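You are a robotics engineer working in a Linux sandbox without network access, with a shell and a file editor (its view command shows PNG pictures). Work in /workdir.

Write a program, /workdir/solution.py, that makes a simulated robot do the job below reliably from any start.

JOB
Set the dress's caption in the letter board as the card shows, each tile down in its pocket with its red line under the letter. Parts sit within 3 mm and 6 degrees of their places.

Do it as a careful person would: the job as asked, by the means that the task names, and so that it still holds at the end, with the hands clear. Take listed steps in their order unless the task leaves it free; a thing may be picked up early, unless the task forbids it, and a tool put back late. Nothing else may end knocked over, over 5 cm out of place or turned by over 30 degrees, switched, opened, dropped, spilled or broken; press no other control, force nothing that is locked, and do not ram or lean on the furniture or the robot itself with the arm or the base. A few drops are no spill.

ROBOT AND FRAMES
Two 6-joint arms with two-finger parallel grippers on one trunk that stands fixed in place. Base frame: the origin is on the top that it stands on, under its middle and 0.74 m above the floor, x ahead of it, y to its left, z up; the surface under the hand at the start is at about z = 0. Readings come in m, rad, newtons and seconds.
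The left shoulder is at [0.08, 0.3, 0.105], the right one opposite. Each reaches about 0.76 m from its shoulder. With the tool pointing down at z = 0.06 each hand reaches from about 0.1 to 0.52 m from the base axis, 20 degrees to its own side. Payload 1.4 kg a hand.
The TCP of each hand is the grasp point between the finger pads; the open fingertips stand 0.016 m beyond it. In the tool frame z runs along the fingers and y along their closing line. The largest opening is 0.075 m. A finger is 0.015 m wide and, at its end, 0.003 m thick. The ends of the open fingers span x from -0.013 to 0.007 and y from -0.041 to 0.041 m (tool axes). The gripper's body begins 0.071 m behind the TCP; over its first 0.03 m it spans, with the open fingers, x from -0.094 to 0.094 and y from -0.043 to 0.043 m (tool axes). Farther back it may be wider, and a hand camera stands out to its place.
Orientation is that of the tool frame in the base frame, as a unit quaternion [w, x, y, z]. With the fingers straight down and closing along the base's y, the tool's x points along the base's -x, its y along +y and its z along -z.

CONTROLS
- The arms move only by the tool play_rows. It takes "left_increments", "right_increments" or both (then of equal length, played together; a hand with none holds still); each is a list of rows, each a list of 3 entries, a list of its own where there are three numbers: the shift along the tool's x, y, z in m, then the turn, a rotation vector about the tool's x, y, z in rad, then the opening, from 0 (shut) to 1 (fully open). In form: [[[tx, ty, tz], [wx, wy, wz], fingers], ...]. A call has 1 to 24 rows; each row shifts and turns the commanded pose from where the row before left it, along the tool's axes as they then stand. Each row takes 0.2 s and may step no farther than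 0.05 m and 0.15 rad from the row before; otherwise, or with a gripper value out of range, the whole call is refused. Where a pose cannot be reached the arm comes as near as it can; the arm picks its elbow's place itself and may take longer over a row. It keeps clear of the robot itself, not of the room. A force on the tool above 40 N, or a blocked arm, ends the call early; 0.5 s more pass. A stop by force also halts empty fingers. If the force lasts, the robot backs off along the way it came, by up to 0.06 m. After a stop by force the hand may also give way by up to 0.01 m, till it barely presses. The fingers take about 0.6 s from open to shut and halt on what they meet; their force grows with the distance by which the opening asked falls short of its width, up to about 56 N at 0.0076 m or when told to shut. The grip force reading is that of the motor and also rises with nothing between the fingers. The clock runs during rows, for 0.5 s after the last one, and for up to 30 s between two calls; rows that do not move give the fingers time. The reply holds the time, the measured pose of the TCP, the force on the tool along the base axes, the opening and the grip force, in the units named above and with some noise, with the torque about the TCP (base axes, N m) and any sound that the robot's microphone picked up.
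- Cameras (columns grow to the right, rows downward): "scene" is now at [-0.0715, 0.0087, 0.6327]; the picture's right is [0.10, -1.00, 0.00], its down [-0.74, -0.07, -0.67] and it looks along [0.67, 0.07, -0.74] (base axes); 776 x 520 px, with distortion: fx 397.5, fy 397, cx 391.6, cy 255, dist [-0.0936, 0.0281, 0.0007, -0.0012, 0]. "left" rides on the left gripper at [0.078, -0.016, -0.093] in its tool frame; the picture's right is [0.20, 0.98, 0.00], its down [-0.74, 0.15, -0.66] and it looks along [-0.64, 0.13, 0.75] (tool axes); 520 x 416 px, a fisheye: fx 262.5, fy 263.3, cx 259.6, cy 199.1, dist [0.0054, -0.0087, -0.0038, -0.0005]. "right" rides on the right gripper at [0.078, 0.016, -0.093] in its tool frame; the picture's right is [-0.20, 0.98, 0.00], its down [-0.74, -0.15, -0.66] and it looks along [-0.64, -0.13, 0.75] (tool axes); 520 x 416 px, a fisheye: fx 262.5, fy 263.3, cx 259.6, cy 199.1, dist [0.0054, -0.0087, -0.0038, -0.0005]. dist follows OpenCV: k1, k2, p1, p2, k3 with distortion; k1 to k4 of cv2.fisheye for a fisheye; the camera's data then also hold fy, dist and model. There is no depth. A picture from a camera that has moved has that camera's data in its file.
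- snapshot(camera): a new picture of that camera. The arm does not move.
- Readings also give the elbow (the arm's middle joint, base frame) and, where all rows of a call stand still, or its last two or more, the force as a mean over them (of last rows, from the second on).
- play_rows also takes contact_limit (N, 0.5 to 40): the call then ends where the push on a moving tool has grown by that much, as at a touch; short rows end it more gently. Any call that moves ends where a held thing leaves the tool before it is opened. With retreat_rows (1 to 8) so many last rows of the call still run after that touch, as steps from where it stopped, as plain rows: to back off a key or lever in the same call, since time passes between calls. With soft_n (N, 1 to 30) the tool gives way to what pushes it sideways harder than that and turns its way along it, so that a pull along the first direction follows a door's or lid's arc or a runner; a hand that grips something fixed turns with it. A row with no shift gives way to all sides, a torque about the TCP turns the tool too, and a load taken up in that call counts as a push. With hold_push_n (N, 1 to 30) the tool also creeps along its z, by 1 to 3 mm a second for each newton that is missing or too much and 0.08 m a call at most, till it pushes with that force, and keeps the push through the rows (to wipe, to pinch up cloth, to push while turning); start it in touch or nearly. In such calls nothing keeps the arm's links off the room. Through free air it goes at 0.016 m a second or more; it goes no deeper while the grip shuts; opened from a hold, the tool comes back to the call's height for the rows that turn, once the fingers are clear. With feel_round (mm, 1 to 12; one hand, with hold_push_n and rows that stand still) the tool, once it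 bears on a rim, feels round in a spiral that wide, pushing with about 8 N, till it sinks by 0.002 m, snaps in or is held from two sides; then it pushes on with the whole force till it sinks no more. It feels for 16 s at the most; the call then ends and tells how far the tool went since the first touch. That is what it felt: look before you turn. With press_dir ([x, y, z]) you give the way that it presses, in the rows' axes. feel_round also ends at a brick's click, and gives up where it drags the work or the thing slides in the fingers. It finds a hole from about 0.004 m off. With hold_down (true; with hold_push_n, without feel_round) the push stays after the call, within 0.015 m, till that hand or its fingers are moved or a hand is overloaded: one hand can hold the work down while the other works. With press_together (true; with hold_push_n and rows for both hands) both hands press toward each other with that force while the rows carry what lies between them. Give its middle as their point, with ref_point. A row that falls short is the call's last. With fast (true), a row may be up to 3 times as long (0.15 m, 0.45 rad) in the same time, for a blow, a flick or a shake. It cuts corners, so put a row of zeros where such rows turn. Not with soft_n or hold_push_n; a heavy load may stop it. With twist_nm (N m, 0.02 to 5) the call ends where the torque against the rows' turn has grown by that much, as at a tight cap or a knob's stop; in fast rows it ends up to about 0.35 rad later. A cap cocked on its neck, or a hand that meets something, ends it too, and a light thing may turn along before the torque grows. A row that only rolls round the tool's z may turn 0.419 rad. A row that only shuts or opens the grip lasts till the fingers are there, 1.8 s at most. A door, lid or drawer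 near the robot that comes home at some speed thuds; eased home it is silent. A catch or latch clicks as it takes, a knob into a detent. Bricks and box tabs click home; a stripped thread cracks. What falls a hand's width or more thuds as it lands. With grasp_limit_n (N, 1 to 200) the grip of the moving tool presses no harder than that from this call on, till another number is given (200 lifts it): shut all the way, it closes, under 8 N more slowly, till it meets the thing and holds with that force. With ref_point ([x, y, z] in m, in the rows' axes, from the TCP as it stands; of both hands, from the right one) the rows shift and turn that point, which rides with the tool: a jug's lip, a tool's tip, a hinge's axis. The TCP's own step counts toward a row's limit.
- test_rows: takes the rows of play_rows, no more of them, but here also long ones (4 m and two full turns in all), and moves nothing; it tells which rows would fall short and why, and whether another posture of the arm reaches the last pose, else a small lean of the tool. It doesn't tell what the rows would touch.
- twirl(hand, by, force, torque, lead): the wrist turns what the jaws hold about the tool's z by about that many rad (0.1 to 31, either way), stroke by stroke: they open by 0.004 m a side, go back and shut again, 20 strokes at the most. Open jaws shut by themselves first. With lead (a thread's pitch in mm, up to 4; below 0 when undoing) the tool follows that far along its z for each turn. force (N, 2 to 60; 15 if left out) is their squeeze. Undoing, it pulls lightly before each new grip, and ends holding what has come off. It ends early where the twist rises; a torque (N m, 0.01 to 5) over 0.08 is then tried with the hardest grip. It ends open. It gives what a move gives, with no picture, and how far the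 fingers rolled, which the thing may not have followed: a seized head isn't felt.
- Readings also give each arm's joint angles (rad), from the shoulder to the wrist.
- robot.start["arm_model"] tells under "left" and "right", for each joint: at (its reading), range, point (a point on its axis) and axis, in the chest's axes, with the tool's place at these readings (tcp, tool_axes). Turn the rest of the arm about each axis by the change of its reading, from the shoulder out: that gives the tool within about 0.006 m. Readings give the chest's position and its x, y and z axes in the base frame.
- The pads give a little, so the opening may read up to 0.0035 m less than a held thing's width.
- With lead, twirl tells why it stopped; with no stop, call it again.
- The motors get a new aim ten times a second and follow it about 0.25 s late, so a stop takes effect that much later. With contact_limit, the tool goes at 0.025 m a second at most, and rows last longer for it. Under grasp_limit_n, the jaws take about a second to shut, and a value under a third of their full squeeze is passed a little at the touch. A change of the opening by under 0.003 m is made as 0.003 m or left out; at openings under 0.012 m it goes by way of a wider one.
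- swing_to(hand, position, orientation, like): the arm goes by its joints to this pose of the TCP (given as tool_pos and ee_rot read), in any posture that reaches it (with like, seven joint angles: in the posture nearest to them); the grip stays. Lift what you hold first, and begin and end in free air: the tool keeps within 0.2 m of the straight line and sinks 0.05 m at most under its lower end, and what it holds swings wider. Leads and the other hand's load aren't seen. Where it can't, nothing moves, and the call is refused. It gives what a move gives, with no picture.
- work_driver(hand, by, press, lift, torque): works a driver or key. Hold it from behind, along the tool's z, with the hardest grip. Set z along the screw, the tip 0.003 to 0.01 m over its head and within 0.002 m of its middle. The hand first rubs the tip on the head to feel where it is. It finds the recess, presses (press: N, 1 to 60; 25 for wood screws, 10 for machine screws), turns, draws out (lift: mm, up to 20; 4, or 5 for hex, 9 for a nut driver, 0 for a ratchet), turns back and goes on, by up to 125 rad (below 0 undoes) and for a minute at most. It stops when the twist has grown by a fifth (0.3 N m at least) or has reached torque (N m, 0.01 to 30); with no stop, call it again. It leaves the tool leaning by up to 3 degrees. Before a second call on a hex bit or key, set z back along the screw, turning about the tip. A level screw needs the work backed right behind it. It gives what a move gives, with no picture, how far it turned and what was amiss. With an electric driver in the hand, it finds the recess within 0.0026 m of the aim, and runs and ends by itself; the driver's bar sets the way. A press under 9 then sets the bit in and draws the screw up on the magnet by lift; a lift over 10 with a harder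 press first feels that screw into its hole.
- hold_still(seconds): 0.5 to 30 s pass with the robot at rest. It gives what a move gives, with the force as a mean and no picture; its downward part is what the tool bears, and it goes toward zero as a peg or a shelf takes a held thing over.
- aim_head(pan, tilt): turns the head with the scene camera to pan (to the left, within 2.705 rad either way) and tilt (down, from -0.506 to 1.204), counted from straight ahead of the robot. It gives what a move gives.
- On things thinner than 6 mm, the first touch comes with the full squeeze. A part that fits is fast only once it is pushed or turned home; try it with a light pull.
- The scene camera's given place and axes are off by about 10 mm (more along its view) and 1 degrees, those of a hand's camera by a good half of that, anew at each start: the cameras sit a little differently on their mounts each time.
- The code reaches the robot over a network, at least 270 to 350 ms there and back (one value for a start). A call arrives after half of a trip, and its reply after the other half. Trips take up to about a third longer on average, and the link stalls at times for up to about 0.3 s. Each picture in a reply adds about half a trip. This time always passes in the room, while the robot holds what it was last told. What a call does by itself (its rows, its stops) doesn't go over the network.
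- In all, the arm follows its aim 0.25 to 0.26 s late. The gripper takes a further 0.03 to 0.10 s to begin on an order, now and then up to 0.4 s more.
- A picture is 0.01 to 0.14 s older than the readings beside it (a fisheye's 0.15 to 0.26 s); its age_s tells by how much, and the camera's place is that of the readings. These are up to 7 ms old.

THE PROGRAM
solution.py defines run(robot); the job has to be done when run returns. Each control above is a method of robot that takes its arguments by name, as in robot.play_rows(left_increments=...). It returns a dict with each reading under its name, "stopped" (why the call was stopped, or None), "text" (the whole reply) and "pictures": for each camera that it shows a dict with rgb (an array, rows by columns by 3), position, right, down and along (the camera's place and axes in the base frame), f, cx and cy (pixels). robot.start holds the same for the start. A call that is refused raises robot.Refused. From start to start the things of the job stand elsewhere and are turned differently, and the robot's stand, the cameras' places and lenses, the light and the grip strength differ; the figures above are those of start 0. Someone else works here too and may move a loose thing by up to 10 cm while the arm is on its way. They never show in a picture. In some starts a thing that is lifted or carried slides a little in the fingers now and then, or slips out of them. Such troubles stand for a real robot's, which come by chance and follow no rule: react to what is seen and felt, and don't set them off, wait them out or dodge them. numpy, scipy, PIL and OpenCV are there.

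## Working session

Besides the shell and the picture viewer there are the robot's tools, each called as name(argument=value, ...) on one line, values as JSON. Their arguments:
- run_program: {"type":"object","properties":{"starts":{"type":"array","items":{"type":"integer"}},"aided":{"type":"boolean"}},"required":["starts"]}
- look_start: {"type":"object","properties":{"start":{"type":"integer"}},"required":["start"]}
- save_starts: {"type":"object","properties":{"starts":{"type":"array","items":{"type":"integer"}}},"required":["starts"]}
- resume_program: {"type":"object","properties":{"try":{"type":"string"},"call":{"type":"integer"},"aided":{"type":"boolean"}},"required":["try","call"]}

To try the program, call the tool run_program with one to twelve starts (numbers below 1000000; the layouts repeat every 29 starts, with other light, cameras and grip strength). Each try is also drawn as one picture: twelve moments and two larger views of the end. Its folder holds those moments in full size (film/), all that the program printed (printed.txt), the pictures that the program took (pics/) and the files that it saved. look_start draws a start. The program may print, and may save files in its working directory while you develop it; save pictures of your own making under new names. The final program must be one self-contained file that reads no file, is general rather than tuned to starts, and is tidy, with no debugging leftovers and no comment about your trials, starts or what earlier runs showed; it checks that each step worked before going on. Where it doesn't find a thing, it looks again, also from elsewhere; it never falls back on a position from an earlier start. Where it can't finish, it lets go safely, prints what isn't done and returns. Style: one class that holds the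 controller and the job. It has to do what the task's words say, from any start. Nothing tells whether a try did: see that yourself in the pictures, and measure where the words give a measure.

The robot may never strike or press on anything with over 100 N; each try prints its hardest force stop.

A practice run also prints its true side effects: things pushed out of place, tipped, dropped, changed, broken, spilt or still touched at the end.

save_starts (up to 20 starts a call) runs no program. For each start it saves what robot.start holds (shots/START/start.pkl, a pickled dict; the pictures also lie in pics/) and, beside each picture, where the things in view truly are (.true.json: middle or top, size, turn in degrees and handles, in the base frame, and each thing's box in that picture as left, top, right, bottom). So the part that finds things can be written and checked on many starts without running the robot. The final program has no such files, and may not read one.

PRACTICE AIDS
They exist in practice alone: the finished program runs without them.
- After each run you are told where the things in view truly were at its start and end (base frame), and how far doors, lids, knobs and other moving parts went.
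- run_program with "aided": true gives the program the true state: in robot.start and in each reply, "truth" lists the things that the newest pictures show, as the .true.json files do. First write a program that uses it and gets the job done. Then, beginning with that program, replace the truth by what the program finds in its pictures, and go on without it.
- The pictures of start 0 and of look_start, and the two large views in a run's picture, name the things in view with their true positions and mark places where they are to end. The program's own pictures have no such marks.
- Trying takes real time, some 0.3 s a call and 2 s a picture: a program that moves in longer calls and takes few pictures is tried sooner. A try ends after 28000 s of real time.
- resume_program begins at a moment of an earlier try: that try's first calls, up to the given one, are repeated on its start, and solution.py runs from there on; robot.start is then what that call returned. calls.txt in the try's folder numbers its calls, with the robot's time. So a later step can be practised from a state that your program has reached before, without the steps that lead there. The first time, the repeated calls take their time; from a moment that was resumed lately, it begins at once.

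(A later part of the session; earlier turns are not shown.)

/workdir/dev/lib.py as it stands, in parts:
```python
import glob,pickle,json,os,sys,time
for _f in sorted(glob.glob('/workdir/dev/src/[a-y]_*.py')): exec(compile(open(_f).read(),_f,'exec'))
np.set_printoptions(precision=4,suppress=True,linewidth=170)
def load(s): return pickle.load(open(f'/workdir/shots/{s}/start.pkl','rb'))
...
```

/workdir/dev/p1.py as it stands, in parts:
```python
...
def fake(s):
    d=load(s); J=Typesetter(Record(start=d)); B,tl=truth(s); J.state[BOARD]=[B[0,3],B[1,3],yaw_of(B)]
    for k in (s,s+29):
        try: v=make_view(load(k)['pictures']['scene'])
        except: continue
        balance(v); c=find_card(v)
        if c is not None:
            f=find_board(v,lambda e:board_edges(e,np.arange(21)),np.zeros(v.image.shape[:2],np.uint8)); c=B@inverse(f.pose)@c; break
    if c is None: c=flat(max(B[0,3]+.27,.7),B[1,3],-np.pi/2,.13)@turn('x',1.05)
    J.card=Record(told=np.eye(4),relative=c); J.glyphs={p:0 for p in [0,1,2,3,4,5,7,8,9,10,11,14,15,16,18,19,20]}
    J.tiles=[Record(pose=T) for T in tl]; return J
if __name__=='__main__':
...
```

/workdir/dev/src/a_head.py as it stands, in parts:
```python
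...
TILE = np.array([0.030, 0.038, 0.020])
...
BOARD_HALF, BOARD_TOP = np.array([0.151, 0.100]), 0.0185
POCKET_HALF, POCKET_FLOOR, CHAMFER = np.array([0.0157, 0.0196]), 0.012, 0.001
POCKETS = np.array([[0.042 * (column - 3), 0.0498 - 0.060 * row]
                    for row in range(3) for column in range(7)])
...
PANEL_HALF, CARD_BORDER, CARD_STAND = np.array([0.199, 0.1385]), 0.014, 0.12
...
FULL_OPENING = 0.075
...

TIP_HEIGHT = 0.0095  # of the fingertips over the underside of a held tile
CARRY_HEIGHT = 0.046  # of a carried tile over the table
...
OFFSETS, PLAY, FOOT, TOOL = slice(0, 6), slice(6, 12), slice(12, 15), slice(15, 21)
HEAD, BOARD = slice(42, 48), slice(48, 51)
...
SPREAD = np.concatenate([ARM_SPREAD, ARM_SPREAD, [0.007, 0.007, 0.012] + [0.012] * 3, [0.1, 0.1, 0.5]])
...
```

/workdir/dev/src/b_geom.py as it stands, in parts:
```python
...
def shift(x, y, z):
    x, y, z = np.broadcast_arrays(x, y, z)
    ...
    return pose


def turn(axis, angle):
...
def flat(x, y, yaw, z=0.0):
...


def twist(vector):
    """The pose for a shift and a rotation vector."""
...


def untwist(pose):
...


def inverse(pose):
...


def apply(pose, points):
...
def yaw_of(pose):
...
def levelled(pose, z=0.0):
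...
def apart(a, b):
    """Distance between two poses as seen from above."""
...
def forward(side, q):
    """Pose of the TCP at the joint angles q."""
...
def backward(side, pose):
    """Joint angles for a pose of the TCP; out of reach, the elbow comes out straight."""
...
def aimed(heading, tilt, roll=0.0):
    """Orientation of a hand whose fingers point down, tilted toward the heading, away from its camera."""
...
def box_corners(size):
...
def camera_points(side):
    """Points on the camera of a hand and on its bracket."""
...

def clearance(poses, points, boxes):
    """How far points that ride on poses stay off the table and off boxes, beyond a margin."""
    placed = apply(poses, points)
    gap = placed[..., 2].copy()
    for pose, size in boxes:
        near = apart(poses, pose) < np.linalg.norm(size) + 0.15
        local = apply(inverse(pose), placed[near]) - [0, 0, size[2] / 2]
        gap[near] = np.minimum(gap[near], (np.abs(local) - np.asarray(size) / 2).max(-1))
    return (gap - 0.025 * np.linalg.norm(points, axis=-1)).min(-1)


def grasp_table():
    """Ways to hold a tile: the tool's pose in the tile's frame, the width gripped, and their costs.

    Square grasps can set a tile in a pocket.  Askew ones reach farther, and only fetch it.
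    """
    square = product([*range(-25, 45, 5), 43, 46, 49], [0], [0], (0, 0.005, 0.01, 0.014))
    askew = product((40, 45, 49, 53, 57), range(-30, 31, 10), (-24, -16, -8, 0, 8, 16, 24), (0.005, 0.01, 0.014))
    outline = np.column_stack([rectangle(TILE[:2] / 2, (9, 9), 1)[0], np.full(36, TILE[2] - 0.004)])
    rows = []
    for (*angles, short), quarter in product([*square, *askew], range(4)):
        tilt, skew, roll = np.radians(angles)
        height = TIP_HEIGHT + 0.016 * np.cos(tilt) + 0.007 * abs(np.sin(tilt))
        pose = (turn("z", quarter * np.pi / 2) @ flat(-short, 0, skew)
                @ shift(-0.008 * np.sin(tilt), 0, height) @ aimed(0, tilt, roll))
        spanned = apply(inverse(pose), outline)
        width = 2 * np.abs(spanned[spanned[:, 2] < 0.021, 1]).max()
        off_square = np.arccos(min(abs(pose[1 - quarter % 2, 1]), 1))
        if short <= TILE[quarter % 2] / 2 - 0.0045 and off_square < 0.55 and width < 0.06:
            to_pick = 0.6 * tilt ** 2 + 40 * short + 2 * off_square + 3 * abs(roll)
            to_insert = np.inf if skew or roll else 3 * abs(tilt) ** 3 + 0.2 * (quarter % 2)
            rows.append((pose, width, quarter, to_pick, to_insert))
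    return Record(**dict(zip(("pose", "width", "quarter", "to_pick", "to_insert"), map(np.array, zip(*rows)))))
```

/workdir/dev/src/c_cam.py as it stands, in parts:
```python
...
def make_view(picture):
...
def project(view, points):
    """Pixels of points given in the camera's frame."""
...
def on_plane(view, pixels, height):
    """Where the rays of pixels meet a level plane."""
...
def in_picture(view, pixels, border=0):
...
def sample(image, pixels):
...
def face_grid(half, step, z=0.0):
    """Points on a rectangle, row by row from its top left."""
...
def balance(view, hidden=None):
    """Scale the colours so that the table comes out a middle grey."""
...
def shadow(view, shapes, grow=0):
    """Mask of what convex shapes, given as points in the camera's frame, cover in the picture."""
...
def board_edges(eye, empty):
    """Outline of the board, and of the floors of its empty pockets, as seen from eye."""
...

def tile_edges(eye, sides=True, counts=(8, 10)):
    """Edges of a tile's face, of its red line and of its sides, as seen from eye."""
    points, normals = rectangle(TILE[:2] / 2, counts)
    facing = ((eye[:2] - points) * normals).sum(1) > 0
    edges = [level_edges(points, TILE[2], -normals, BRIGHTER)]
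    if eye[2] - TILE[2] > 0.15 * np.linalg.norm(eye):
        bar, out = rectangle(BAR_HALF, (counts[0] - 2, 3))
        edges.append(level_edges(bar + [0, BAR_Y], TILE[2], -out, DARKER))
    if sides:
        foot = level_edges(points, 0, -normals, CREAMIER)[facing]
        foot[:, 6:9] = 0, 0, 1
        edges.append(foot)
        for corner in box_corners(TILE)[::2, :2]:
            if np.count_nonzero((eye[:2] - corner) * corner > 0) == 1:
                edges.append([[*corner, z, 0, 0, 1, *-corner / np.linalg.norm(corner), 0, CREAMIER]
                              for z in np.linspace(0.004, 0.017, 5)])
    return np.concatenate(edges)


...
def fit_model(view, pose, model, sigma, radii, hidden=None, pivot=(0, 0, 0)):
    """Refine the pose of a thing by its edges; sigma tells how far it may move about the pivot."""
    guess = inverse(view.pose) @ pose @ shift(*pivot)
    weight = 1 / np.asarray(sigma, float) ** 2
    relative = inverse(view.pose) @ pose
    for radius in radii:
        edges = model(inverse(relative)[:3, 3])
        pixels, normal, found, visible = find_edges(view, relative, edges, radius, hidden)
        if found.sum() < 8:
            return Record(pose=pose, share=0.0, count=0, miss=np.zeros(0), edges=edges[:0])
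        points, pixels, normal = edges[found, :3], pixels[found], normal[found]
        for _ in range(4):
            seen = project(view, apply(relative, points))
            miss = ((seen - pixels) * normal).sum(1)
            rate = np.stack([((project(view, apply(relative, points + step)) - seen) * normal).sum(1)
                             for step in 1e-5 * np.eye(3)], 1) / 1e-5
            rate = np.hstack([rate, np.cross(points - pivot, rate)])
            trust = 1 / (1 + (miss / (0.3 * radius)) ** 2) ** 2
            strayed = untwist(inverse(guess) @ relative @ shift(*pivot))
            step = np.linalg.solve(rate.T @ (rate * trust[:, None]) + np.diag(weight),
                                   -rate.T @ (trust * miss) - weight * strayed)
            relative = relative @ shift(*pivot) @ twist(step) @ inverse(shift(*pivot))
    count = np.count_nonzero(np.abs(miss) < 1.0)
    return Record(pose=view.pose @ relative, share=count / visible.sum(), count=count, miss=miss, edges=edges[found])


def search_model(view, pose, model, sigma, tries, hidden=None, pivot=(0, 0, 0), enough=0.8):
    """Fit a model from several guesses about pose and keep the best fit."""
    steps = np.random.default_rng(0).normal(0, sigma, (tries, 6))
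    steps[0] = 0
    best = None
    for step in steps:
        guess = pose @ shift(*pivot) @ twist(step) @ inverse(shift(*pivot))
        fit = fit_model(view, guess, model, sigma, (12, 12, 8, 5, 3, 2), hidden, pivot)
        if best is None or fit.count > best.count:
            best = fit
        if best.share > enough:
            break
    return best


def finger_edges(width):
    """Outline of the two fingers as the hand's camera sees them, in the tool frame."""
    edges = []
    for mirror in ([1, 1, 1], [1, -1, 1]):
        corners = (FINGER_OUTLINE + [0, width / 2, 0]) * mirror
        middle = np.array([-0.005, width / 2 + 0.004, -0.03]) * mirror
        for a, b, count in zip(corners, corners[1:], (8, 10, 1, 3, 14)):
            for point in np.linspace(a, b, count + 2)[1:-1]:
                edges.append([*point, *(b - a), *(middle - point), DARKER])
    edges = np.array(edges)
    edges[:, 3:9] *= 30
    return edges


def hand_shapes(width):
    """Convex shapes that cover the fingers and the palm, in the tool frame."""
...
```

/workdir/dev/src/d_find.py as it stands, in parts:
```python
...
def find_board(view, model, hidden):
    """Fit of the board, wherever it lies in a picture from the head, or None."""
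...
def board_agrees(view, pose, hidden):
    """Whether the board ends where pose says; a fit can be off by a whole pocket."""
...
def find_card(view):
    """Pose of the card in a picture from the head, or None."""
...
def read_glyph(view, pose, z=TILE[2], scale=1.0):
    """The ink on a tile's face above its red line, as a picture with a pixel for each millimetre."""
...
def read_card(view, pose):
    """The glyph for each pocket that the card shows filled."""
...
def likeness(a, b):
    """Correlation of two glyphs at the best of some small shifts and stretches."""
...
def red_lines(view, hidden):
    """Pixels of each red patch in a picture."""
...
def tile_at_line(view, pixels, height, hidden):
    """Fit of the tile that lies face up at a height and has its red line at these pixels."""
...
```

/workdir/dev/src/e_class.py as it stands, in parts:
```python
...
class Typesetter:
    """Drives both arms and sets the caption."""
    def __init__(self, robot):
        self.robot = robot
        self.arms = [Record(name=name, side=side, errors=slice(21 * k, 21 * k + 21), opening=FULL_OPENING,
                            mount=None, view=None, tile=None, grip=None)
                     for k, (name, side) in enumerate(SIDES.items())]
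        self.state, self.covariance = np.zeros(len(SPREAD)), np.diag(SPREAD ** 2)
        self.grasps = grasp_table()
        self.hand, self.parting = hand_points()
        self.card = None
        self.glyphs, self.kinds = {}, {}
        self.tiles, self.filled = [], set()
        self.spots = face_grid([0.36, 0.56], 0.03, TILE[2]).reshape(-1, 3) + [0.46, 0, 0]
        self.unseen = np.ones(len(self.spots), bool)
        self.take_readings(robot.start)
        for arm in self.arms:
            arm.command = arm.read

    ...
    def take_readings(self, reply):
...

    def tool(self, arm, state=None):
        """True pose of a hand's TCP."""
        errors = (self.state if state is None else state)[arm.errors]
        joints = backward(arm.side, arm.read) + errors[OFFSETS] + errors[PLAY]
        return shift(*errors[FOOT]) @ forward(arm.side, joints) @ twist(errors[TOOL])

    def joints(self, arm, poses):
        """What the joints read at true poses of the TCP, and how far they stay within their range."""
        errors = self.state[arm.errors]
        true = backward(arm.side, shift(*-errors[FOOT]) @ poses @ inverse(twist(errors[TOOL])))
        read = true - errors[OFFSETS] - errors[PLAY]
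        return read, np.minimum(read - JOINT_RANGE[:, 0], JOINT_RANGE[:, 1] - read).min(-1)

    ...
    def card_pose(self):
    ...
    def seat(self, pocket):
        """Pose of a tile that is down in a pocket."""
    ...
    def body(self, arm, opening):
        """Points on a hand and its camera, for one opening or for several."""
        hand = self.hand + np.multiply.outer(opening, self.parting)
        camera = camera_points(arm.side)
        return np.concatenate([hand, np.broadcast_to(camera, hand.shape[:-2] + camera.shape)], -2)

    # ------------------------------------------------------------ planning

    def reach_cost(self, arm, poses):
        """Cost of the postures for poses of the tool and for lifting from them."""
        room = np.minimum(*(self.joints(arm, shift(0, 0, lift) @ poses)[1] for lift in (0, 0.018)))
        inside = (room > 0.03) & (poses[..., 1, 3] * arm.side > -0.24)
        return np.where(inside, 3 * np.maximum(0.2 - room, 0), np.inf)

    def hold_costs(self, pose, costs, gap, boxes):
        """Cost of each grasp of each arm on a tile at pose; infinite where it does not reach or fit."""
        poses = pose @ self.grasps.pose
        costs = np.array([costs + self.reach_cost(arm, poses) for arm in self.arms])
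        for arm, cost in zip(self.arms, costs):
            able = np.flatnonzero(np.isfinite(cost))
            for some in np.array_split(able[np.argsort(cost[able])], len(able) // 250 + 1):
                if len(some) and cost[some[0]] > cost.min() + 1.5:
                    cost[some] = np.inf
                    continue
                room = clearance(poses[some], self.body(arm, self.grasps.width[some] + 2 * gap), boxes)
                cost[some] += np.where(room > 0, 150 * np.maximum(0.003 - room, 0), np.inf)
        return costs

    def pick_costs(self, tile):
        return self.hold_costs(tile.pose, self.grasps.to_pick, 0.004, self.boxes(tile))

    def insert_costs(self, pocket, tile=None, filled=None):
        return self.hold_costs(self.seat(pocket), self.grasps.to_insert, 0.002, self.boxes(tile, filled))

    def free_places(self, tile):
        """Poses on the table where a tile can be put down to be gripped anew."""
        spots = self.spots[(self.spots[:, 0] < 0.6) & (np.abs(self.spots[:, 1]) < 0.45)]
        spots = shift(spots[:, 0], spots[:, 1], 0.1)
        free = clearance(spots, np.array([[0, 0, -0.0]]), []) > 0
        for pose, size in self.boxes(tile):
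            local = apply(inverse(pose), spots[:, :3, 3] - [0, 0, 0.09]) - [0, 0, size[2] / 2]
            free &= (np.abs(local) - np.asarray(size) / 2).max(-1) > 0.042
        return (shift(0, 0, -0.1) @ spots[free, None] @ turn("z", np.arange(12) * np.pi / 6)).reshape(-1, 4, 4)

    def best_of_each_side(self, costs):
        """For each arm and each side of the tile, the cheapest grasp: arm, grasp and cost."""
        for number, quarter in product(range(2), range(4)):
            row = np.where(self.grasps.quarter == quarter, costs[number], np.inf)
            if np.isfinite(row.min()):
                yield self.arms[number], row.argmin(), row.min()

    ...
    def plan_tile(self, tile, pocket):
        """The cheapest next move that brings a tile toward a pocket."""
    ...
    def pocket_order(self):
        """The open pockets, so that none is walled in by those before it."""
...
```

```bash
cd /workdir/dev; python - <<'E'
s=open('src/c_cam.py').read()
s=s.replace("return Record(pose=pose, share=0.0, count=0, miss=np.zeros(0), edges=edges[:0])","return Record(pose=pose, share=0.0, count=0, miss=np.zeros(0), edges=edges[:0])")
s=s.replace("""            step = np.linalg.solve(rate.T @ (rate * trust[:, None]) + np.diag(weight),
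                                   -rate.T @ (trust * miss) - weight * strayed)""","""            information = rate.T @ (rate * trust[:, None])
            step = np.linalg.solve(information + np.diag(weight), -rate.T @ (trust * miss) - weight * strayed)""")
s=s.replace("count=count, miss=miss, edges=edges[found])","count=count, information=information, miss=miss, edges=edges[found])")
a=s.index("def search_model("); b=s.index("def finger_edges(")
s=s[:a]+'''def search_model(view, pose, model, sigma, tries, hidden=None, pivot=(0, 0, 0), enough=0.8):
    """Fit a model from several guesses about pose, and keep the best fit that stays near it."""
    steps = np.random.default_rng(0).normal(0, sigma, (tries, 6))
    steps[0] = 0
    anchor, best = pose @ shift(*pivot), Record(pose=pose, share=0.0, count=0)
    for step in steps:
        guess = anchor @ twist(step) @ inverse(shift(*pivot))
        fit = fit_model(view, guess, model, sigma, (12, 12, 8, 5, 3, 2), hidden, pivot)
        fit.offset = untwist(inverse(anchor) @ fit.pose @ shift(*pivot))
        if fit.count > best.count and np.all(np.abs(fit.offset) < 5 * np.asarray(sigma)):
            best = fit
        if best.share > enough:
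            break
    return best


'''+s[b:]
s=s.replace('''def tile_edges(eye, sides=True, counts=(8, 10)):
    """Edges of a tile's face, of its red line and of its sides, as seen from eye."""''','''def tile_edges(eye, sides=True, counts=(8, 10)):
    """Edges of a tile's face, of its red line and, if asked, of its sides, as seen from eye."""''')
open('src/c_cam.py','w').write(s)

s=open('src/e_class.py').read()
a=s.index("    def tool(self, arm, state=None):"); b=s.index("    def joints(")
s=s[:a]+'''    def tool(self, arm, joints=None, state=None):
        """True pose of a hand's TCP, now or where its joints read as given."""
        errors = (self.state if state is None else state)[arm.errors]
        joints = backward(arm.side, arm.read) if joints is None else joints
        return shift(*errors[FOOT]) @ forward(arm.side, joints + errors[OFFSETS] + errors[PLAY]) @ twist(errors[TOOL])

'''+s[b:]
a=s.index("    def free_places("); b=s.index("    def best_of_each_side(")
s=s[:a]+'''    def free_places(self, tile):
        """Poses on the table where a tile can be put down to be gripped anew."""
        spots = self.spots[(self.spots[:, 0] < 0.6) & (np.abs(self.spots[:, 1]) < 0.45)]
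        for box in self.boxes(tile):
            spots = spots[distance_to(box, spots) > 0.042]
        return flat(spots[:, :1], spots[:, 1:2], np.arange(12) * np.pi / 6).reshape(-1, 4, 4)

'''+s[b:]
s=s.replace("inside = (room > 0.03) & (poses[..., 1, 3] * arm.side > -0.24)","inside = (room > 0.03) & (poses[..., 1, 3] * arm.side > -np.minimum(0.5 * poses[..., 0, 3] + 0.03, 0.22))")
s=s.replace("        return self.hold_costs(tile.pose, self.grasps.to_pick, 0.004, self.boxes(tile))","        return self.hold_costs(tile.pose, self.grasps.to_pick + tile.failed[:, self.grasps.quarter], 0.004, self.boxes(tile))")
s=s.replace("        return self.hold_costs(self.seat(pocket), self.grasps.to_insert, 0.002, self.boxes(tile, filled))","        costs = self.grasps.to_insert + self.failed[pocket][:, self.grasps.quarter]\n        return self.hold_costs(self.seat(pocket), costs, 0.002, self.boxes(tile, filled))")
s=s.replace("costs = np.array([costs + self.reach_cost(arm, poses) for arm in self.arms])","costs = costs + [self.reach_cost(arm, poses) for arm in self.arms]")
s=s.replace("        self.tiles, self.filled = [], set()\n","        self.tiles, self.filled = [], set()\n        self.failed = np.zeros((len(POCKETS), 2, 4))\n        self.board_lost, self.order = True, None\n")
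s=s.replace("mount=None, view=None, tile=None, grip=None)","mount=None, view=None, outlooks=None, tile=None, grip=None, parked=False)")
s=s.replace("self.glyphs, self.kinds = {}, {}","self.glyphs = {}")
s=s.replace("""        camera = camera_points(arm.side)
""","""        camera = camera_points(arm.side)
        if arm.tile:
            camera = np.concatenate([camera, apply(arm.grip, box_corners(TILE))])
""") if 0 else s
open('src/e_class.py','w').write(s)
s=open('src/b_geom.py').read()
a=s.index("def clearance("); b=s.index("def grasp_table(")
s=s[:a]+'''def distance_to(box, points):
    pose, size = box
    return (np.abs(apply(inverse(pose), points) - [0, 0, size[2] / 2]) - np.asarray(size) / 2).max(-1)


def clearance(poses, points, boxes):
    """How far points that ride on poses stay off the table and off boxes, beyond a margin."""
    placed = apply(poses, points)
    gap = placed[..., 2].copy()
    for box in boxes:
        near = distance_to(box, poses[:, :3, 3]) < 0.2
        gap[near] = np.minimum(gap[near], distance_to(box, placed[near]))
    return (gap - 0.025 * np.linalg.norm(points, axis=-1)).min(-1)


'''+s[b:]
open('src/b_geom.py','w').write(s)
s=open('p1.py').read()
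s=s.replace("Record(pose=T)","Record(pose=T,failed=np.zeros((2,4)))")
open('p1.py','w').write(s)
E
cat > src/f_move.py <<'E'

    # ------------------------------------------------------------ moving

    def play(self, arm, poses, pace=0.03, **options):
        """Lead a hand's command through poses as the robot reads them; False if it was stopped."""
        rows, before = [], backward(arm.side, arm.read)
        for pose in poses:
            step = untwist(inverse(arm.command) @ pose)
            count = int(max(np.linalg.norm(step[:3]) / pace, np.linalg.norm(step[3:]) / 0.13)) + 1
            for remaining in range(count, 0, -1):
                step = untwist(inverse(arm.command) @ pose) / remaining
                rows.append([step[:3].tolist(), step[3:].tolist(), float(arm.opening / FULL_OPENING)])
                arm.command = arm.command @ twist(step)
        for first in range(0, len(rows), 24):
            reply = self.robot.play_rows(**{arm.name + "_increments": rows[first:first + 24]}, **options)
            self.take_readings(reply)
            if reply["stopped"]:
                arm.command = arm.read
                break
        kept = 0.85 * np.exp(-np.abs(backward(arm.side, arm.read) - before) / 0.2)
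        self.forget(np.arange(len(SPREAD))[arm.errors][PLAY], kept)
        return not reply["stopped"]

    def forget(self, entries, kept):
        """Keep only a part of what is known about some of the calibrated errors."""
        scale = np.ones(len(SPREAD))
        scale[entries] = kept
        self.state *= scale
        self.covariance = self.covariance * np.outer(scale, scale) + np.diag((1 - scale ** 2) * SPREAD ** 2)

    def set_fingers(self, arm, opening):
        arm.opening = min(opening, FULL_OPENING)
        self.play(arm, [arm.command] * (2 if opening else 4), grasp_limit_n=GRIP_FORCE)

    def nudge(self, arm, goal, tries=3):
        """Move a short way to a true pose, correcting for the friction in the joints."""
        target = forward(arm.side, self.joints(arm, goal)[0])
        for _ in range(tries):
            if not self.play(arm, [target @ inverse(arm.read) @ arm.command], pace=0.01):
                return False
            if np.linalg.norm(target[:3, 3] - arm.read[:3, 3]) < 0.0007:
                break
        return True

    def above(self, arm, pose, height):
        """A pose higher up, drawn toward the arm's foot as far as its reach demands."""
        inward = [0.06, 0.3 * arm.side] - pose[:2, 3]
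        pulls = np.outer(np.arange(0, 0.08, 0.004), inward / np.linalg.norm(inward))
        options = shift(*pulls.T, height) @ pose
        room = self.joints(arm, options)[1]
        return options[np.argmax(np.minimum(room, 0.04))]

    def rise(self, arm, height):
        """Lift a hand out from among the tiles, at first straight up."""
        start = self.tool(arm)
        lead = inverse(arm.read) @ arm.command
        poses = [self.above(arm, start, lift) for lift in (min(height, 0.018), height)]
        return self.play(arm, forward(arm.side, self.joints(arm, np.array(poses))[0]) @ lead, pace=0.012)

    def route(self, arm, goal):
        """Joint readings along a low way to a true pose that keeps off everything, or None."""
        ends = np.array([backward(arm.side, arm.read), self.joints(arm, goal)[0]])
        share = np.linspace(0, 1, int(np.abs(ends[1] - ends[0]).max() / 0.09) + 3)
        arch = np.sqrt(np.abs(np.sin(np.pi * share)))
        direct = ends[0] + np.outer(share, ends[1] - ends[0])
        poses = self.tool(arm, direct)
        level = np.interp(share, (0, 1), poses[[0, -1], 2, 3]) - poses[:, 2, 3]
        ways = [self.joints(arm, shift(0, 0, level + lift * arch) @ poses) for lift in (0, 0.01, 0.02, 0.04)]
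        ways = [joints for joints, room in ways if room[1:].min() > 0]
        ways += [direct - np.outer(arch, [0, back, 0, 0, 0, 0]) for back in (0, 0.05, 0.1, 0.2, 0.35)]
        points, boxes = self.body(arm, max(arm.opening, arm.width)), self.boxes()
        if arm.tile:
            points = np.concatenate([points, apply(arm.grip, box_corners(TILE))])
        gaps = [clearance(self.tool(arm, joints), points, boxes) for joints in ways]
        wanted = np.minimum(np.interp(share, (0, 1), gaps[0][[0, -1]]) - 0.002, 0.011)
        spare = [min((gap - wanted).min(), 0) for gap in gaps]
        best = np.argmax(spare)
        return ways[best][1:] if spare[best] > -0.006 else None

    def go(self, arm, goal):
        """Take a hand to a true pose through free air; False if it did not get there."""
        for other in self.arms:
            if other is not arm and not other.parked:
                self.park(other)
        arm.parked = False
        return self.travel(arm, goal)

    def travel(self, arm, goal):
        for via in ([], [shift(0.27, 0.2 * arm.side, 0.11) @ aimed(-0.4 * arm.side, 0.1)]):
            for pose in via + [goal]:
                way = self.route(arm, pose)
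                if way is None:
                    break
                if not self.play(arm, forward(arm.side, way)):
                    return False
            else:
                miss = untwist(inverse(goal) @ self.tool(arm))
                return np.linalg.norm(miss[:3]) < 0.015 and np.linalg.norm(miss[3:]) < 0.12
        return False

    def park(self, arm):
        """Take a hand out of the way of the other one and of the head's camera."""
        goal = shift(0.22, 0.4 * arm.side, 0.12) @ aimed(0.55 * arm.side, 0)
        arm.parked = self.travel(arm, goal) or self.rise(arm, 0.04) and self.travel(arm, goal)
E
cat > src/g_see.py <<'E'

    # ------------------------------------------------------------ seeing

    def picture(self, camera):
        return make_view(self.robot.snapshot(camera=camera)["pictures"][camera])

    def board_model(self, eye):
        return board_edges(eye, [pocket for pocket in range(len(POCKETS)) if pocket not in self.filled])

    def tile_shadows(self, view, poses, grow=3):
        return shadow(view, [apply(inverse(view.pose) @ pose, box_corners(TILE)) for pose in poses], grow)

    def sight_board(self, view, camera, hidden):
        """Correct the calibration by the board in a picture; camera(state) is where that was taken."""
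        board = self.board()
        pivot = (inverse(board) @ view.pose)[:3, 3]
        expected = inverse(view.pose) @ board @ shift(*pivot)
        rate = 1e5 * np.array([untwist(inverse(camera(state) @ expected) @ self.board(state) @ shift(*pivot))
                               for state in self.state + 1e-5 * np.eye(len(SPREAD))]).T
        spread = rate @ self.covariance @ rate.T
        sigma = np.sqrt(np.diag(spread)) + np.repeat([0.001, 0.004], 3)
        fit = search_model(view, board, self.board_model, np.minimum(sigma, 0.05), 30 if sigma.max() > 0.025 else 5,
                           hidden, pivot, 0.75)
        if fit.share < 0.45 or fit.count < 40 or not board_agrees(view, fit.pose, hidden):
            return False
        spread += inverse(fit.information + np.eye(6)) + np.diag(np.repeat([0.0002, 0.001], 3) ** 2)
        if fit.offset @ np.linalg.solve(spread, fit.offset) > 60:
            return False
        gain = self.covariance @ rate.T @ inverse(spread)
        self.state += gain @ fit.offset
        self.covariance -= gain @ spread @ gain.T
        view.pose = camera(self.state)
        return True

    def look_from_head(self):
        """Find the board, and the card if it is yet to be read, with the hands out of the way."""
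        for arm in self.arms:
            if not arm.parked:
                self.park(arm)
        for pan, tilt in [(0, 0.72), (0, 0.9), (0.25, 0.8), (-0.25, 0.8), (0, 0.5)]:
            self.robot.aim_head(pan=pan, tilt=tilt)
            view = self.picture("scene")
            view.pose = view.told @ twist(self.state[HEAD])
            balance(view)
            hidden = np.zeros(view.image.shape[:2], np.uint8)
            fit = find_board(view, self.board_model, hidden)
            if fit:
                self.forget(BOARD, 0)
                self.state[BOARD] = *fit.pose[:2, 3], yaw_of(fit.pose)
                self.board_lost = not self.sight_board(view, lambda state: view.told @ twist(state[HEAD]), hidden)
                self.order = None
            pose = None if self.card or self.board_lost else find_card(view)
            if pose is not None:
                self.card = Record(told=view.told, relative=inverse(view.pose) @ pose)
                self.glyphs = read_card(view, pose)
            if self.glyphs and not self.board_lost:
                return
        raise RuntimeError("the board or the card is not to be found")

    def find_fingers(self, arm):
        """Measure where a hand's camera sits by where it shows the fingers."""
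        self.set_fingers(arm, FULL_OPENING)
        edges = finger_edges(arm.width)
        for heading in (0, -0.5, 0.5, -1):
            if heading:
                self.go(arm, shift(0.3, 0.35 * arm.side, 0.12) @ aimed(heading * arm.side, 0))
            view = self.picture(arm.name)
            balance(view)
            view.pose = inverse(arm.read) @ view.told
            fit = search_model(view, np.eye(4), lambda eye: edges, [0.005] * 3 + [0.004] * 3, 25, pivot=view.pose[:3, 3])
            if fit.share > 0.65:
                arm.mount = inverse(fit.pose) @ view.pose
                return
        raise RuntimeError(f"the {arm.name} camera does not show its fingers")

    def look(self, arm):
        """A picture from a hand's camera; where it shows the board, that corrects the calibration."""
        def camera(state):
            return self.tool(arm, joints, state) @ arm.mount

        joints = backward(arm.side, arm.read)
        view = arm.view = self.picture(arm.name)
        view.pose = camera(self.state)
        view.hand = shadow(view, [apply(inverse(arm.mount), shape) for shape in hand_shapes(arm.width)], 3)
        card = box_corners([*2 * (PANEL_HALF + CARD_BORDER), 0])
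        view.hidden = view.hand | shadow(view, [apply(inverse(view.pose) @ self.card_pose(), card)], 2)
        balance(view, view.hidden)
        tiles = [self.seat(pocket) for pocket in self.filled] + [tile.pose for tile in self.tiles]
        hidden = view.hidden | self.tile_shadows(view, tiles + ([self.tool(arm) @ arm.grip] if arm.tile else []))
        edges = apply(self.board(), self.board_model((inverse(self.board()) @ view.pose)[:3, 3])[:, :3])
        due = np.count_nonzero(self.shows(view, view.pose, edges, hidden, 0.4, 0.12))
        view.board = due >= 50 and self.sight_board(view, camera, hidden)
        self.board_lost = not view.board and (self.board_lost or due >= 130)
        return view

    @staticmethod
    def shows(view, cameras, points, hidden, distance=0.33, steepness=0.42, border=15):
        """Which points a camera at some poses shows well."""
        way = cameras[..., None, :3, 3] - points
        length = np.linalg.norm(way, axis=-1)
        pixels = project(view, apply(inverse(cameras), points))
        return ((length < distance) & (way[..., 2] > steepness * length) & in_picture(view, pixels, border)
                & (sample(hidden, pixels) == 0))

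    def glyph_scores(self, view, pose):
        glyph = read_glyph(view, pose)
        return {pocket: likeness(glyph, model) for pocket, model in self.glyphs.items()}

    def tiles_in(self, view):
        """Fits of the loose tiles that a picture shows face up."""
        seated = self.tile_shadows(view, [self.seat(pocket) for pocket in self.filled], 1)
        for pixels in red_lines(view, view.hidden | seated):
            point = np.append(on_plane(view, pixels.mean(0), TILE[2])[0], TILE[2])
            if np.linalg.norm(point - view.pose[:3, 3]) > 0.42:
                continue
            fit = tile_at_line(view, pixels, 0, view.hidden)
            if fit and fit.share > 0.6 and fit.count > 25:
                yield fit

    def note_tiles(self, view):
        """Bring the list of loose tiles up to date with a picture."""
        fits = list(self.tiles_in(view))
        face = face_grid(TILE[:2] / 2, 0.006, TILE[2]).reshape(-1, 3)
        for tile in list(self.tiles):
            plain = self.shows(view, view.pose, apply(tile.pose, face), view.hidden, 0.26, 0.35).all()
            if plain and not any(apart(tile.pose, fit.pose) < 0.018 for fit in fits):
                self.lose(tile)
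        for fit in fits:
            tile = next((tile for tile in self.tiles if apart(tile.pose, fit.pose) < 0.018), None)
            way = view.pose[:3, 3] - apply(fit.pose, face).mean(0)
            quality = way[2] / (way @ way)
            if not self.shows(view, view.pose, apply(fit.pose, face), view.hidden, 1, 0, 3).all():
                quality *= 0.1
            if tile is None or quality > tile.quality:
                scores = self.glyph_scores(view, fit.pose)
                if max(scores.values()) < 0.6:
                    continue
                if tile is None:
                    tile = Record(pose=fit.pose, failed=np.zeros((2, 4)))
                    self.tiles.append(tile)
                tile.scores, tile.quality = scores, quality
            if np.linalg.norm(way) < 0.22 or quality >= tile.quality:
                tile.pose = fit.pose
        self.unseen &= ~self.shows(view, view.pose, self.spots, cv2.dilate(view.hidden, np.ones((41, 41))), border=35)

    def lose(self, tile):
        """Strike a tile off the list, and mark its surroundings to be searched."""
        self.tiles = [other for other in self.tiles if other is not tile]
        self.unseen |= np.linalg.norm(self.spots[:, :2] - tile.pose[:2, 3], axis=1) < 0.14

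    def outlooks(self, arm):
        """Poses, well above everything, from which a hand can look about."""
        pan, reach, z, heading, tilt = np.array(list(product(
            np.arange(-1.5, 0.7, 0.3) * arm.side, np.arange(0.14, 0.6, 0.07), (0.1, 0.15),
            np.arange(-1.5, 1.6, 0.5), (-0.35, 0, 0.35, 0.7)))).T
        poses = shift(0.06 + reach * np.cos(pan), 0.3 * arm.side + reach * np.sin(pan), z) @ aimed(pan + heading, tilt)
        across = poses[:, 1, 3] * arm.side
        poses = poses[(self.joints(arm, poses)[1] > 0.15) & (across > -0.05) & (across < 0.45) & (poses[:, 0, 3] > 0.17)]
        return poses[clearance(poses, self.body(arm, FULL_OPENING), self.boxes()) > 0.035]

    def calibrate(self, arm):
        """Look at the board in several postures, to learn how far the arm is from its readings."""
        self.find_fingers(arm)
        view = self.look(arm)
        visited, sightings = [], 0
        while sightings < 5:
            if len(visited) > 14:
                raise RuntimeError(f"the {arm.name} camera does not show the board")
            if self.board_lost:
                self.look_from_head()
            poses = self.outlooks(arm)
            pockets = apply(self.board(), np.column_stack([POCKETS, np.full(len(POCKETS), BOARD_TOP)]))
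            shown = self.shows(view, poses @ arm.mount, pockets, view.hand).mean(1)
            joints = self.joints(arm, poses)[0]
            novelty = np.min([np.linalg.norm(joints - old, axis=1) for old in visited], 0) if visited else 1
            best = np.argmax(shown ** 2 * novelty)
            visited.append(joints[best])
            if self.go(arm, poses[best]):
                view = self.look(arm)
                sightings += view.board
                if view.board:
                    self.note_tiles(view)

    def survey(self, wanted):
        """Look over the unseen parts of the table until so many loose tiles are known."""
        for arm in sorted(self.arms, key=lambda arm: arm.parked):
            poses = self.outlooks(arm)
            shown = self.shows(arm.view, poses @ arm.mount, self.spots, cv2.dilate(arm.view.hand, np.ones((41, 41))), border=45)
            shown &= self.spots[:, 1] * arm.side > -0.04
            while len(self.tiles) < wanted:
                turns = np.abs(self.joints(arm, poses)[0] - backward(arm.side, arm.read)).max(1)
                gains = (shown & self.unseen).sum(1)
                best = np.argmax(gains / (1 + 0.3 * turns))
                if gains[best] < 2:
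                    break
                if self.go(arm, poses[best]):
                    self.note_tiles(self.look(arm))
                    self.unseen &= ~shown[best]
                shown[best] = False
E
cat > src/h_job.py <<'E'

    # ------------------------------------------------------------ handling tiles

    def holds(self, arm):
        return 0.014 < arm.width < 0.056

    def pick(self, plan):
        """Take up a tile; False if it is not as planned or does not come."""
        arm, tile = plan.arm, plan.tile
        grasp, width = self.grasps.pose[plan.grasp], self.grasps.width[plan.grasp]
        failed = tile.failed[self.arms.index(arm), self.grasps.quarter[plan.grasp]:][:1]
        failed += 0.3
        planned = tile.pose
        arm.opening = min(width + 0.02, FULL_OPENING)
        if not self.go(arm, self.above(arm, planned @ grasp, CARRY_HEIGHT)):
            failed += 1
            return False
        self.note_tiles(self.look(arm))
        if self.board_lost or not any(other is tile for other in self.tiles) or apart(tile.pose, planned) > 0.01:
            return False
        if plan.pocket is not None and plan.pocket not in self.pockets_for(tile):
            return False
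        openings = np.minimum(width + np.array([0.02, 0.016, 0.012, 0.008]), FULL_OPENING)
        room = clearance(np.array([tile.pose @ grasp] * 4), self.body(arm, openings), self.boxes(tile))
        if room.max() < -0.003:
            return False
        arm.opening = openings[np.argmax(room > min(room.max() - 0.0005, 0.004))]
        for lift in (0.018, 0, 0, 0):
            if not self.nudge(arm, shift(0, 0, lift) @ tile.pose @ grasp, 2):
                break
            view = self.look(arm)
            fit = fit_tile(view, tile.pose, view.hidden)
            if fit.share > 0.5 and fit.count > 15:
                tile.pose = fit.pose
            elif lift and view.pose[2, 3] > 0.07:
                break
            miss = (tile.pose @ grasp - self.tool(arm))[:3, 3]
            if np.hypot(*miss[:2]) < 0.0025 and abs(miss[2]) < 0.0012:
                break
        if np.linalg.norm((tile.pose @ grasp - self.tool(arm))[:3, 3]) < 0.004:
            grip = inverse(self.tool(arm)) @ tile.pose
            self.set_fingers(arm, 0)
            if self.holds(arm):
                self.tiles = [other for other in self.tiles if other is not tile]
                arm.tile, arm.grip = tile, squared(grip)
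                self.rise(arm, CARRY_HEIGHT - tile.pose[2, 3] * (tile.pose[2, 3] < 0.015))
                if self.measure_grip(arm, self.look(arm)):
                    failed -= 0.3
                    return True
                failed += 0.7
                return False
            self.set_fingers(arm, width + 0.01)
        failed += 0.7
        self.rise(arm, CARRY_HEIGHT)
        return False

    def measure_grip(self, arm, view):
        """See how the held tile sits in the fingers; False if it is gone."""
        if not self.holds(arm):
            arm.tile.pose = self.tool(arm) @ arm.grip
            self.lose(arm.tile)
            arm.tile = None
            return False
        across = np.abs(arm.grip[1, :3]) > 0.7
        guess = self.tool(arm) @ arm.grip
        fit = fit_tile(view, guess, view.hand, np.concatenate([np.where(across, 0.001, 0.002), np.where(across, 0.03, 0.01)]))
        if fit.share < 0.7:
            sigma = np.concatenate([np.where(across, 0.002, 0.005), np.where(across, 0.2, 0.05)])
            fit = max(fit, search_model(view, guess, tile_edges, sigma, 20, view.hand, (0, 0, TILE[2])), key=lambda fit: fit.count)
        if fit.share > 0.45 and fit.count > 12:
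            arm.grip = inverse(self.tool(arm)) @ fit.pose
        return True

    def let_go(self, arm, gap):
        """Open the fingers a little and draw them off the tile."""
        tile, pose = arm.tile, self.tool(arm) @ arm.grip
        self.set_fingers(arm, np.abs(arm.grip[1, :3]) @ TILE + 2 * gap)
        tile.pose, arm.tile = pose, None
        self.rise(arm, CARRY_HEIGHT)
        return tile

    def put_down(self, arm, place=None):
        """Put the held tile on the table: at place, or else on the nearest free spot."""
        places = self.free_places(None)
        costs = apart(places, self.tool(arm)) if place is None else apart(places, place) + np.abs(places - place)[:, 0, :2].sum(1)
        poses = places @ inverse(arm.grip)
        costs += self.reach_cost(arm, poses)
        order = np.argsort(costs)[:100]
        room = clearance(poses[order], self.body(arm, arm.width + 0.016), self.boxes())
        for choice in order[np.argsort(costs[order] + 100 * np.maximum(0.002 - room, 0))[:3]]:
            arrived = self.go(arm, self.above(arm, poses[choice], CARRY_HEIGHT))
            if not self.measure_grip(arm, self.look(arm)):
                return
            if arrived:
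                break
        goal = places[choice] @ inverse(arm.grip)
        self.nudge(arm, shift(0, 0, 0.015) @ goal, 2)
        self.nudge(arm, shift(0, 0, -0.003) @ goal, 1)
        tile = self.let_go(arm, 0.006)
        tile.pose = levelled(tile.pose)
        self.tiles.append(tile)
        self.note_tiles(self.look(arm))

    def insertion_fits(self, arm, pocket):
        pose = (self.seat(pocket) @ inverse(arm.grip))[None]
        return (np.isfinite(self.reach_cost(arm, pose)[0]) or self.joints(arm, pose)[1][0] > 0.02) and \
            clearance(shift(0, 0, 0.002) @ pose, self.body(arm, arm.width + 0.002), self.boxes())[0] > -0.002

    def offset_from(self, arm, pocket):
        """Where the held tile is from its seat in a pocket: its shift and its turn."""
        return untwist(inverse(self.seat(pocket)) @ self.tool(arm) @ arm.grip)

    def align(self, arm, pocket, aim):
        """Bring the held tile just over its pocket; False if the tile or the board gets away."""
        depth = BOARD_TOP - POCKET_FLOOR
        for height in [0.023] * (self.offset_from(arm, pocket)[2] > 0.028) + [depth + 0.003] * 5:
            self.nudge(arm, self.seat(pocket) @ shift(*aim, height) @ inverse(arm.grip))
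            view = self.look(arm)
            if not self.measure_grip(arm, view) or self.board_lost:
                return False
            offset = self.offset_from(arm, pocket)
            if height < 0.02 and np.abs(offset[:2] - aim).max() < 0.0006 and np.abs(offset[3:]).max() < 0.035:
                break
        return True

    def insert(self, arm, pocket):
        """Set the held tile in a pocket; it stays in the hand if it will not go in."""
        aims = [(0, 0), (0, 0), *0.0017 * np.array([(1, 0), (-1, 0), (0, 1), (0, -1)])]
        over = False
        for aim in aims:
            if self.board_lost:
                if over:
                    self.rise(arm, CARRY_HEIGHT)
                self.look_from_head()
                over = False
            if not over:
                if not self.insertion_fits(arm, pocket):
                    return
                over = self.go(arm, self.above(arm, self.seat(pocket) @ inverse(arm.grip), CARRY_HEIGHT - POCKET_FLOOR))
                if not self.measure_grip(arm, self.look(arm)):
                    return
            if over and not self.board_lost and self.align(arm, pocket, aim):
                self.nudge(arm, self.seat(pocket) @ shift(*aim, -0.004) @ inverse(arm.grip), 1)
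                if self.measure_grip(arm, self.look(arm)) and self.offset_from(arm, pocket)[2] < 0.0035:
                    tile = self.let_go(arm, 0.003)
                    self.filled.add(pocket)
                    self.check_pocket(pocket, self.look(arm))
                    return
                self.rise(arm, 0.006)
            if not arm.tile:
                self.rise(arm, CARRY_HEIGHT)
                return
        self.rise(arm, CARRY_HEIGHT)

    def check_pocket(self, pocket, view):
        """Strike a pocket off the filled ones unless a picture shows the right tile down in it."""
        fit = fit_tile(view, self.seat(pocket), view.hidden, [0.003] * 3 + [0.1] * 3, sides=False)
        return fit

    # ------------------------------------------------------------ the job

    def pockets_for(self, tile):
        """The open pockets in which the card shows a tile's glyph."""
        pockets = sorted(set(self.glyphs) - self.filled)
        scores = [[other.scores[pocket] * (1 + other.quality) for pocket in pockets] for other in self.tiles]
        for row, column in zip(*linear_sum_assignment(scores, maximize=True)):
            if self.tiles[row] is tile:
                return [pocket for pocket in pockets if pocket in self.alike[pockets[column]]]
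        return []

    def next_plan(self):
        if self.order is None:
            self.order = self.pocket_order()
        for pocket in self.order:
            plans = [self.plan_tile(tile, pocket) for tile in self.tiles if pocket in self.pockets_for(tile)]
            plan = min(plans, key=lambda plan: plan.cost, default=None)
            if plan and plan.cost < 12:
                return plan
        return None

    def set_caption(self):
        self.look_from_head()
        self.alike = {pocket: [other for other in self.glyphs if likeness(glyph, self.glyphs[other]) > 0.93]
                      for pocket, glyph in self.glyphs.items()}
        for arm in self.arms:
            self.calibrate(arm)
        searches = 0
        for _ in range(6 * len(self.glyphs)):
            wanted = len(self.glyphs) - len(self.filled)
            if not wanted:
                break
            if len(self.tiles) < wanted:
                self.survey(wanted)
            if self.board_lost:
                self.look_from_head()
            plan = self.next_plan()
            if plan is None:
                searches += 1
                if searches > 2:
                    break
                self.unseen[:] = True
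                self.survey(np.inf)
            elif self.pick(plan):
                if plan.pocket is not None:
                    self.insert(plan.arm, plan.pocket)
                if plan.arm.tile:
                    if plan.pocket is not None:
                        self.failed[plan.pocket, self.arms.index(plan.arm), self.grasps.quarter[plan.grasp]] += 1
                    self.put_down(plan.arm, getattr(plan, "place", None))

    def run(self):
        try:
            self.set_caption()
        except (RuntimeError, self.robot.Refused) as trouble:
            print("Stopped:", trouble)
        for arm in self.arms:
            if arm.tile:
                self.put_down(arm)
            if not arm.parked:
                self.park(arm)
        for pocket in sorted(set(self.glyphs) - self.filled):
            print(f"Not done: no tile is set in row {pocket // 7 + 1}, place {pocket % 7 + 1}.")


def run(robot):
    Typesetter(robot).run()
E
python - <<'E'
s=open('/workdir/dev/src/a_head.py').read()
s=s.replace("TIP_HEIGHT =","GRIP_FORCE = 20\nTIP_HEIGHT =")
open('/workdir/dev/src/a_head.py','w').write(s)
s=open('/workdir/dev/src/b_geom.py').read()
s+='''

def squared(grip):
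    """A tile's pose in the tool frame once the shutting fingers have centred and squared it."""
    axis = grip[:3, np.argmax(np.abs(grip[1, :3]))]
    middle = (grip @ shift(0, 0, TILE[2] / 2))[:3, 3]
    rotation = np.cross(axis, [0, np.sign(axis[1]), 0])
    return shift(*middle * [1, 0, 1]) @ twist([0, 0, 0, *rotation]) @ shift(*-middle) @ grip
'''
open('/workdir/dev/src/b_geom.py','w').write(s)
E
cat > tail.py <<'E'


# ======== practice-only logging
import pickle as _pk, time as _tm, traceback as _tb
_LOG=[]; _T=[]; _N=[0]; _NAMES=dict(zip([0,1,2,3,4,5,7,8,9,10,11,14,15,16,18,19,20],'VELVETDRESS£55U26')); _C={}
def _f(a,k=1e3): return np.array2string(np.asarray(a,float)*k,precision=1,floatmode='fixed',suppress_small=True,max_line_width=200)
def _mm(v): return _f(np.r_[v[:3]*1e3,np.degrees(v[3:])],1)
def _p(*a): _T.append(f'{_N[0]:4d} '+' '.join(map(str,a)))
def _c(k): _C[k]=_C.get(k,0)+1
class _Robot:
    def __init__(s,r): s.r=r; s.start=r.start; s.Refused=r.Refused; s.last=r.start
    def __getattr__(s,n):
        def f(**k):
            _N[0]+=1; rep=getattr(s.r,n)(**k); s.last=rep
            if rep.get('stopped'): _p('STOPPED',rep['stopped'][:90]); _c('stop')
            if 'short' in rep.get('text','') : _p('TEXT',[l for l in rep['text'].split('\n') if 'short' in l][0][:200])
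            return rep
        return f
def _wrap(name,before=None,after=None):
    old=getattr(Typesetter,name)
    def new(s,*a,**k):
        x=before(s,*a,**k) if before else None
        r=old(s,*a,**k)
        if after: after(s,r,x,*a,**k)
        return r
    setattr(Typesetter,name,new)
def _nm(t): return _NAMES.get(max(t.scores,key=t.scores.get),'?')
def _gr(s,k): G=s.grasps; return f'q{G.quarter[k]} tilt{np.degrees(np.arccos(-G.pose[k,2,2]))*np.sign(-(np.linalg.inv(turn("z",0))@G.pose[k])[2,0]):.0f} inc{np.degrees(np.arcsin(G.pose[k,2,1])):.0f} w{G.width[k]*1e3:.0f}'
_FIT=[None]
_sm=search_model
def search_model(*a,**k):
    _FIT[0]=r=_sm(*a,**k); return r
def _pre_look(s,arm): _FIT[0]=None
def _look(s,v,x,arm):
    f=_FIT[0]
    _LOG.append(dict(call=_N[0],arm=arm.name,pose=v.pose,tool=s.tool(arm),board=s.board(),seen=v.board,grip=arm.grip if arm.tile else None,filled=set(s.filled),width=arm.width,mount=arm.mount,read=arm.read,told=v.told,tiles=[t.pose for t in s.tiles],card=s.card_pose()))
    _p('  look',arm.name[0],'board',bool(v.board),'LOST'*bool(s.board_lost),f and f'{f.share:.2f} {f.count}',_mm(f.offset) if f and f.count else '')
_wrap('look',_pre_look,_look)
_wrap('look_from_head',None,lambda s,r,x:(_c('head'),_p('HEAD board',_f(s.state[BOARD]*[1e3,1e3,57.3],1),len(s.glyphs))))
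_wrap('calibrate',None,lambda s,r,x,arm:_p('CAL',arm.name,_f(s.state[arm.errors][:6],57.3),_f(s.state[arm.errors][FOOT]),_f(s.state[arm.errors][TOOL]),'tiles',len(s.tiles)))
_wrap('survey',None,lambda s,r,x,w:(_c('survey'),_p('SURVEY',len(s.tiles),'of',w,' '.join(f'{_nm(t)}:{max(t.scores.values()):.2f}' for t in s.tiles))))
_wrap('pick',lambda s,p:_p('PICK',_nm(p.tile),_f(p.tile.pose[:3,3]),p.arm.name,_gr(s,p.grasp),'->',p.pocket if p.pocket is not None else _f(p.place[:2,3]),f'cost {p.cost:.1f}'),lambda s,r,x,p:(_c('pick' if r else 'nopick'),_p(' picked',r,p.arm.width,_mm(untwist(s.grasps.pose[p.grasp]@p.arm.grip)) if r else '')))
_wrap('insert',None,lambda s,r,x,arm,p:(_c('in' if p in s.filled else 'notin'),_p('INSERT',p,p in s.filled)))
_wrap('put_down',None,lambda s,r,x,*a:(_c('down'),_p('PUT DOWN')))
_wrap('lose',None,lambda s,r,x,t:(_c('lose'),_p('LOSE',_nm(t),_f(t.pose[:3,3]))))
_wrap('offset_from',None,lambda s,r,x,*a:_p('   offset',_mm(r)))
_wrap('measure_grip',lambda s,arm,v:arm.grip,lambda s,r,x,arm,v:(_LOG[-1].update(grip=arm.grip),_p('   grip',r,_mm(untwist(inverse(x)@arm.grip)),_FT[0])))
_wrap('travel',None,lambda s,r,x,arm,g:r or (_c('nogo'),_p('TRAVEL FAILED',arm.name,_f(g[:3,3]),_mm(untwist(inverse(g)@s.tool(arm))))))
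_wrap('nudge',lambda s,*a:_N[0],lambda s,r,x,arm,g,*a:_p('   nudge',_N[0]-x,_f(s.tool(arm)[:3,3]-g[:3,3]),'lead',_f(arm.command[:3,3]-arm.read[:3,3])))
_FT=[None]; _ft=fit_tile
def fit_tile(*a,**k):
    r=_ft(*a,**k); _FT[0]=f'{r.share:.2f} {r.count}'; _FT.append(r); del _FT[1:-1]; return r
_wrap('check_pocket',None,lambda s,r,x,p,v:(_LOG[-1].update(checked=p),_p('  CHECK',p,_FT[0],_mm(untwist(inverse(s.seat(p))@_FT[-1].pose)))))
def run(robot):
    J=Typesetter(_Robot(robot)); t=_tm.process_time()
    try: J.run()
    finally:
        print('filled',len(J.filled),'calls',_N[0],'cpu',round(_tm.process_time()-t),_C)
        open('trace.txt','w').write('\n'.join(_T)+'\n'); _pk.dump(_LOG,open('log.pkl','wb'))
E
cat > build.sh <<'E'
#!/bin/bash
cd /workdir/dev
if [ "$1" = final ]; then cat src/[a-y]_*.py > ../solution.py; else cat src/[a-y]_*.py tail.py $1 > ../solution.py; fi
python -m py_compile ../solution.py && wc -l ../solution.py
E
chmod +x build.sh; ./build.sh
python - <<'E'
s=open('/workdir/dev/lib.py').read()
s=s.replace("for _f in sorted(glob.glob('/workdir/dev/src/[a-y]_*.py')): exec(compile(open(_f).read(),_f,'exec'))","open('/workdir/dev/out/all.py','w').write(''.join(open(_f).read() for _f in sorted(glob.glob('/workdir/dev/src/[a-y]_*.py'))))\nexec(compile(open('/workdir/dev/out/all.py').read(),'/workdir/dev/out/all.py','exec'))")
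open('/workdir/dev/lib.py','w').write(s)
E
python - <<'E'
import sys; sys.path.insert(0,'/workdir/dev')
from lib import *
G=pickle.load(open('/workdir/dev/out/G.pkl','rb')); N='VELVETDRESS£55U26'
for s in G:
    g=list(G[s][0].values()); M=np.array([[likeness(a,b) for b in g] for a in g]); same=np.array([[a==b for b in N] for a in N])
    i,j=np.unravel_index(np.where(same,0,M).argmax(),M.shape); print(s,M[same].min(),M[~same].max(),N[i],N[j])
E
```

```text
1356 ../solution.py
1 0.9580251 0.9083569 5 S
5 0.9578266 0.91342354 5 S
10 0.9462385 0.90861833 5 S
8 0.95938945 0.90797025 5 S
14 0.97241074 0.908862 5 S
```

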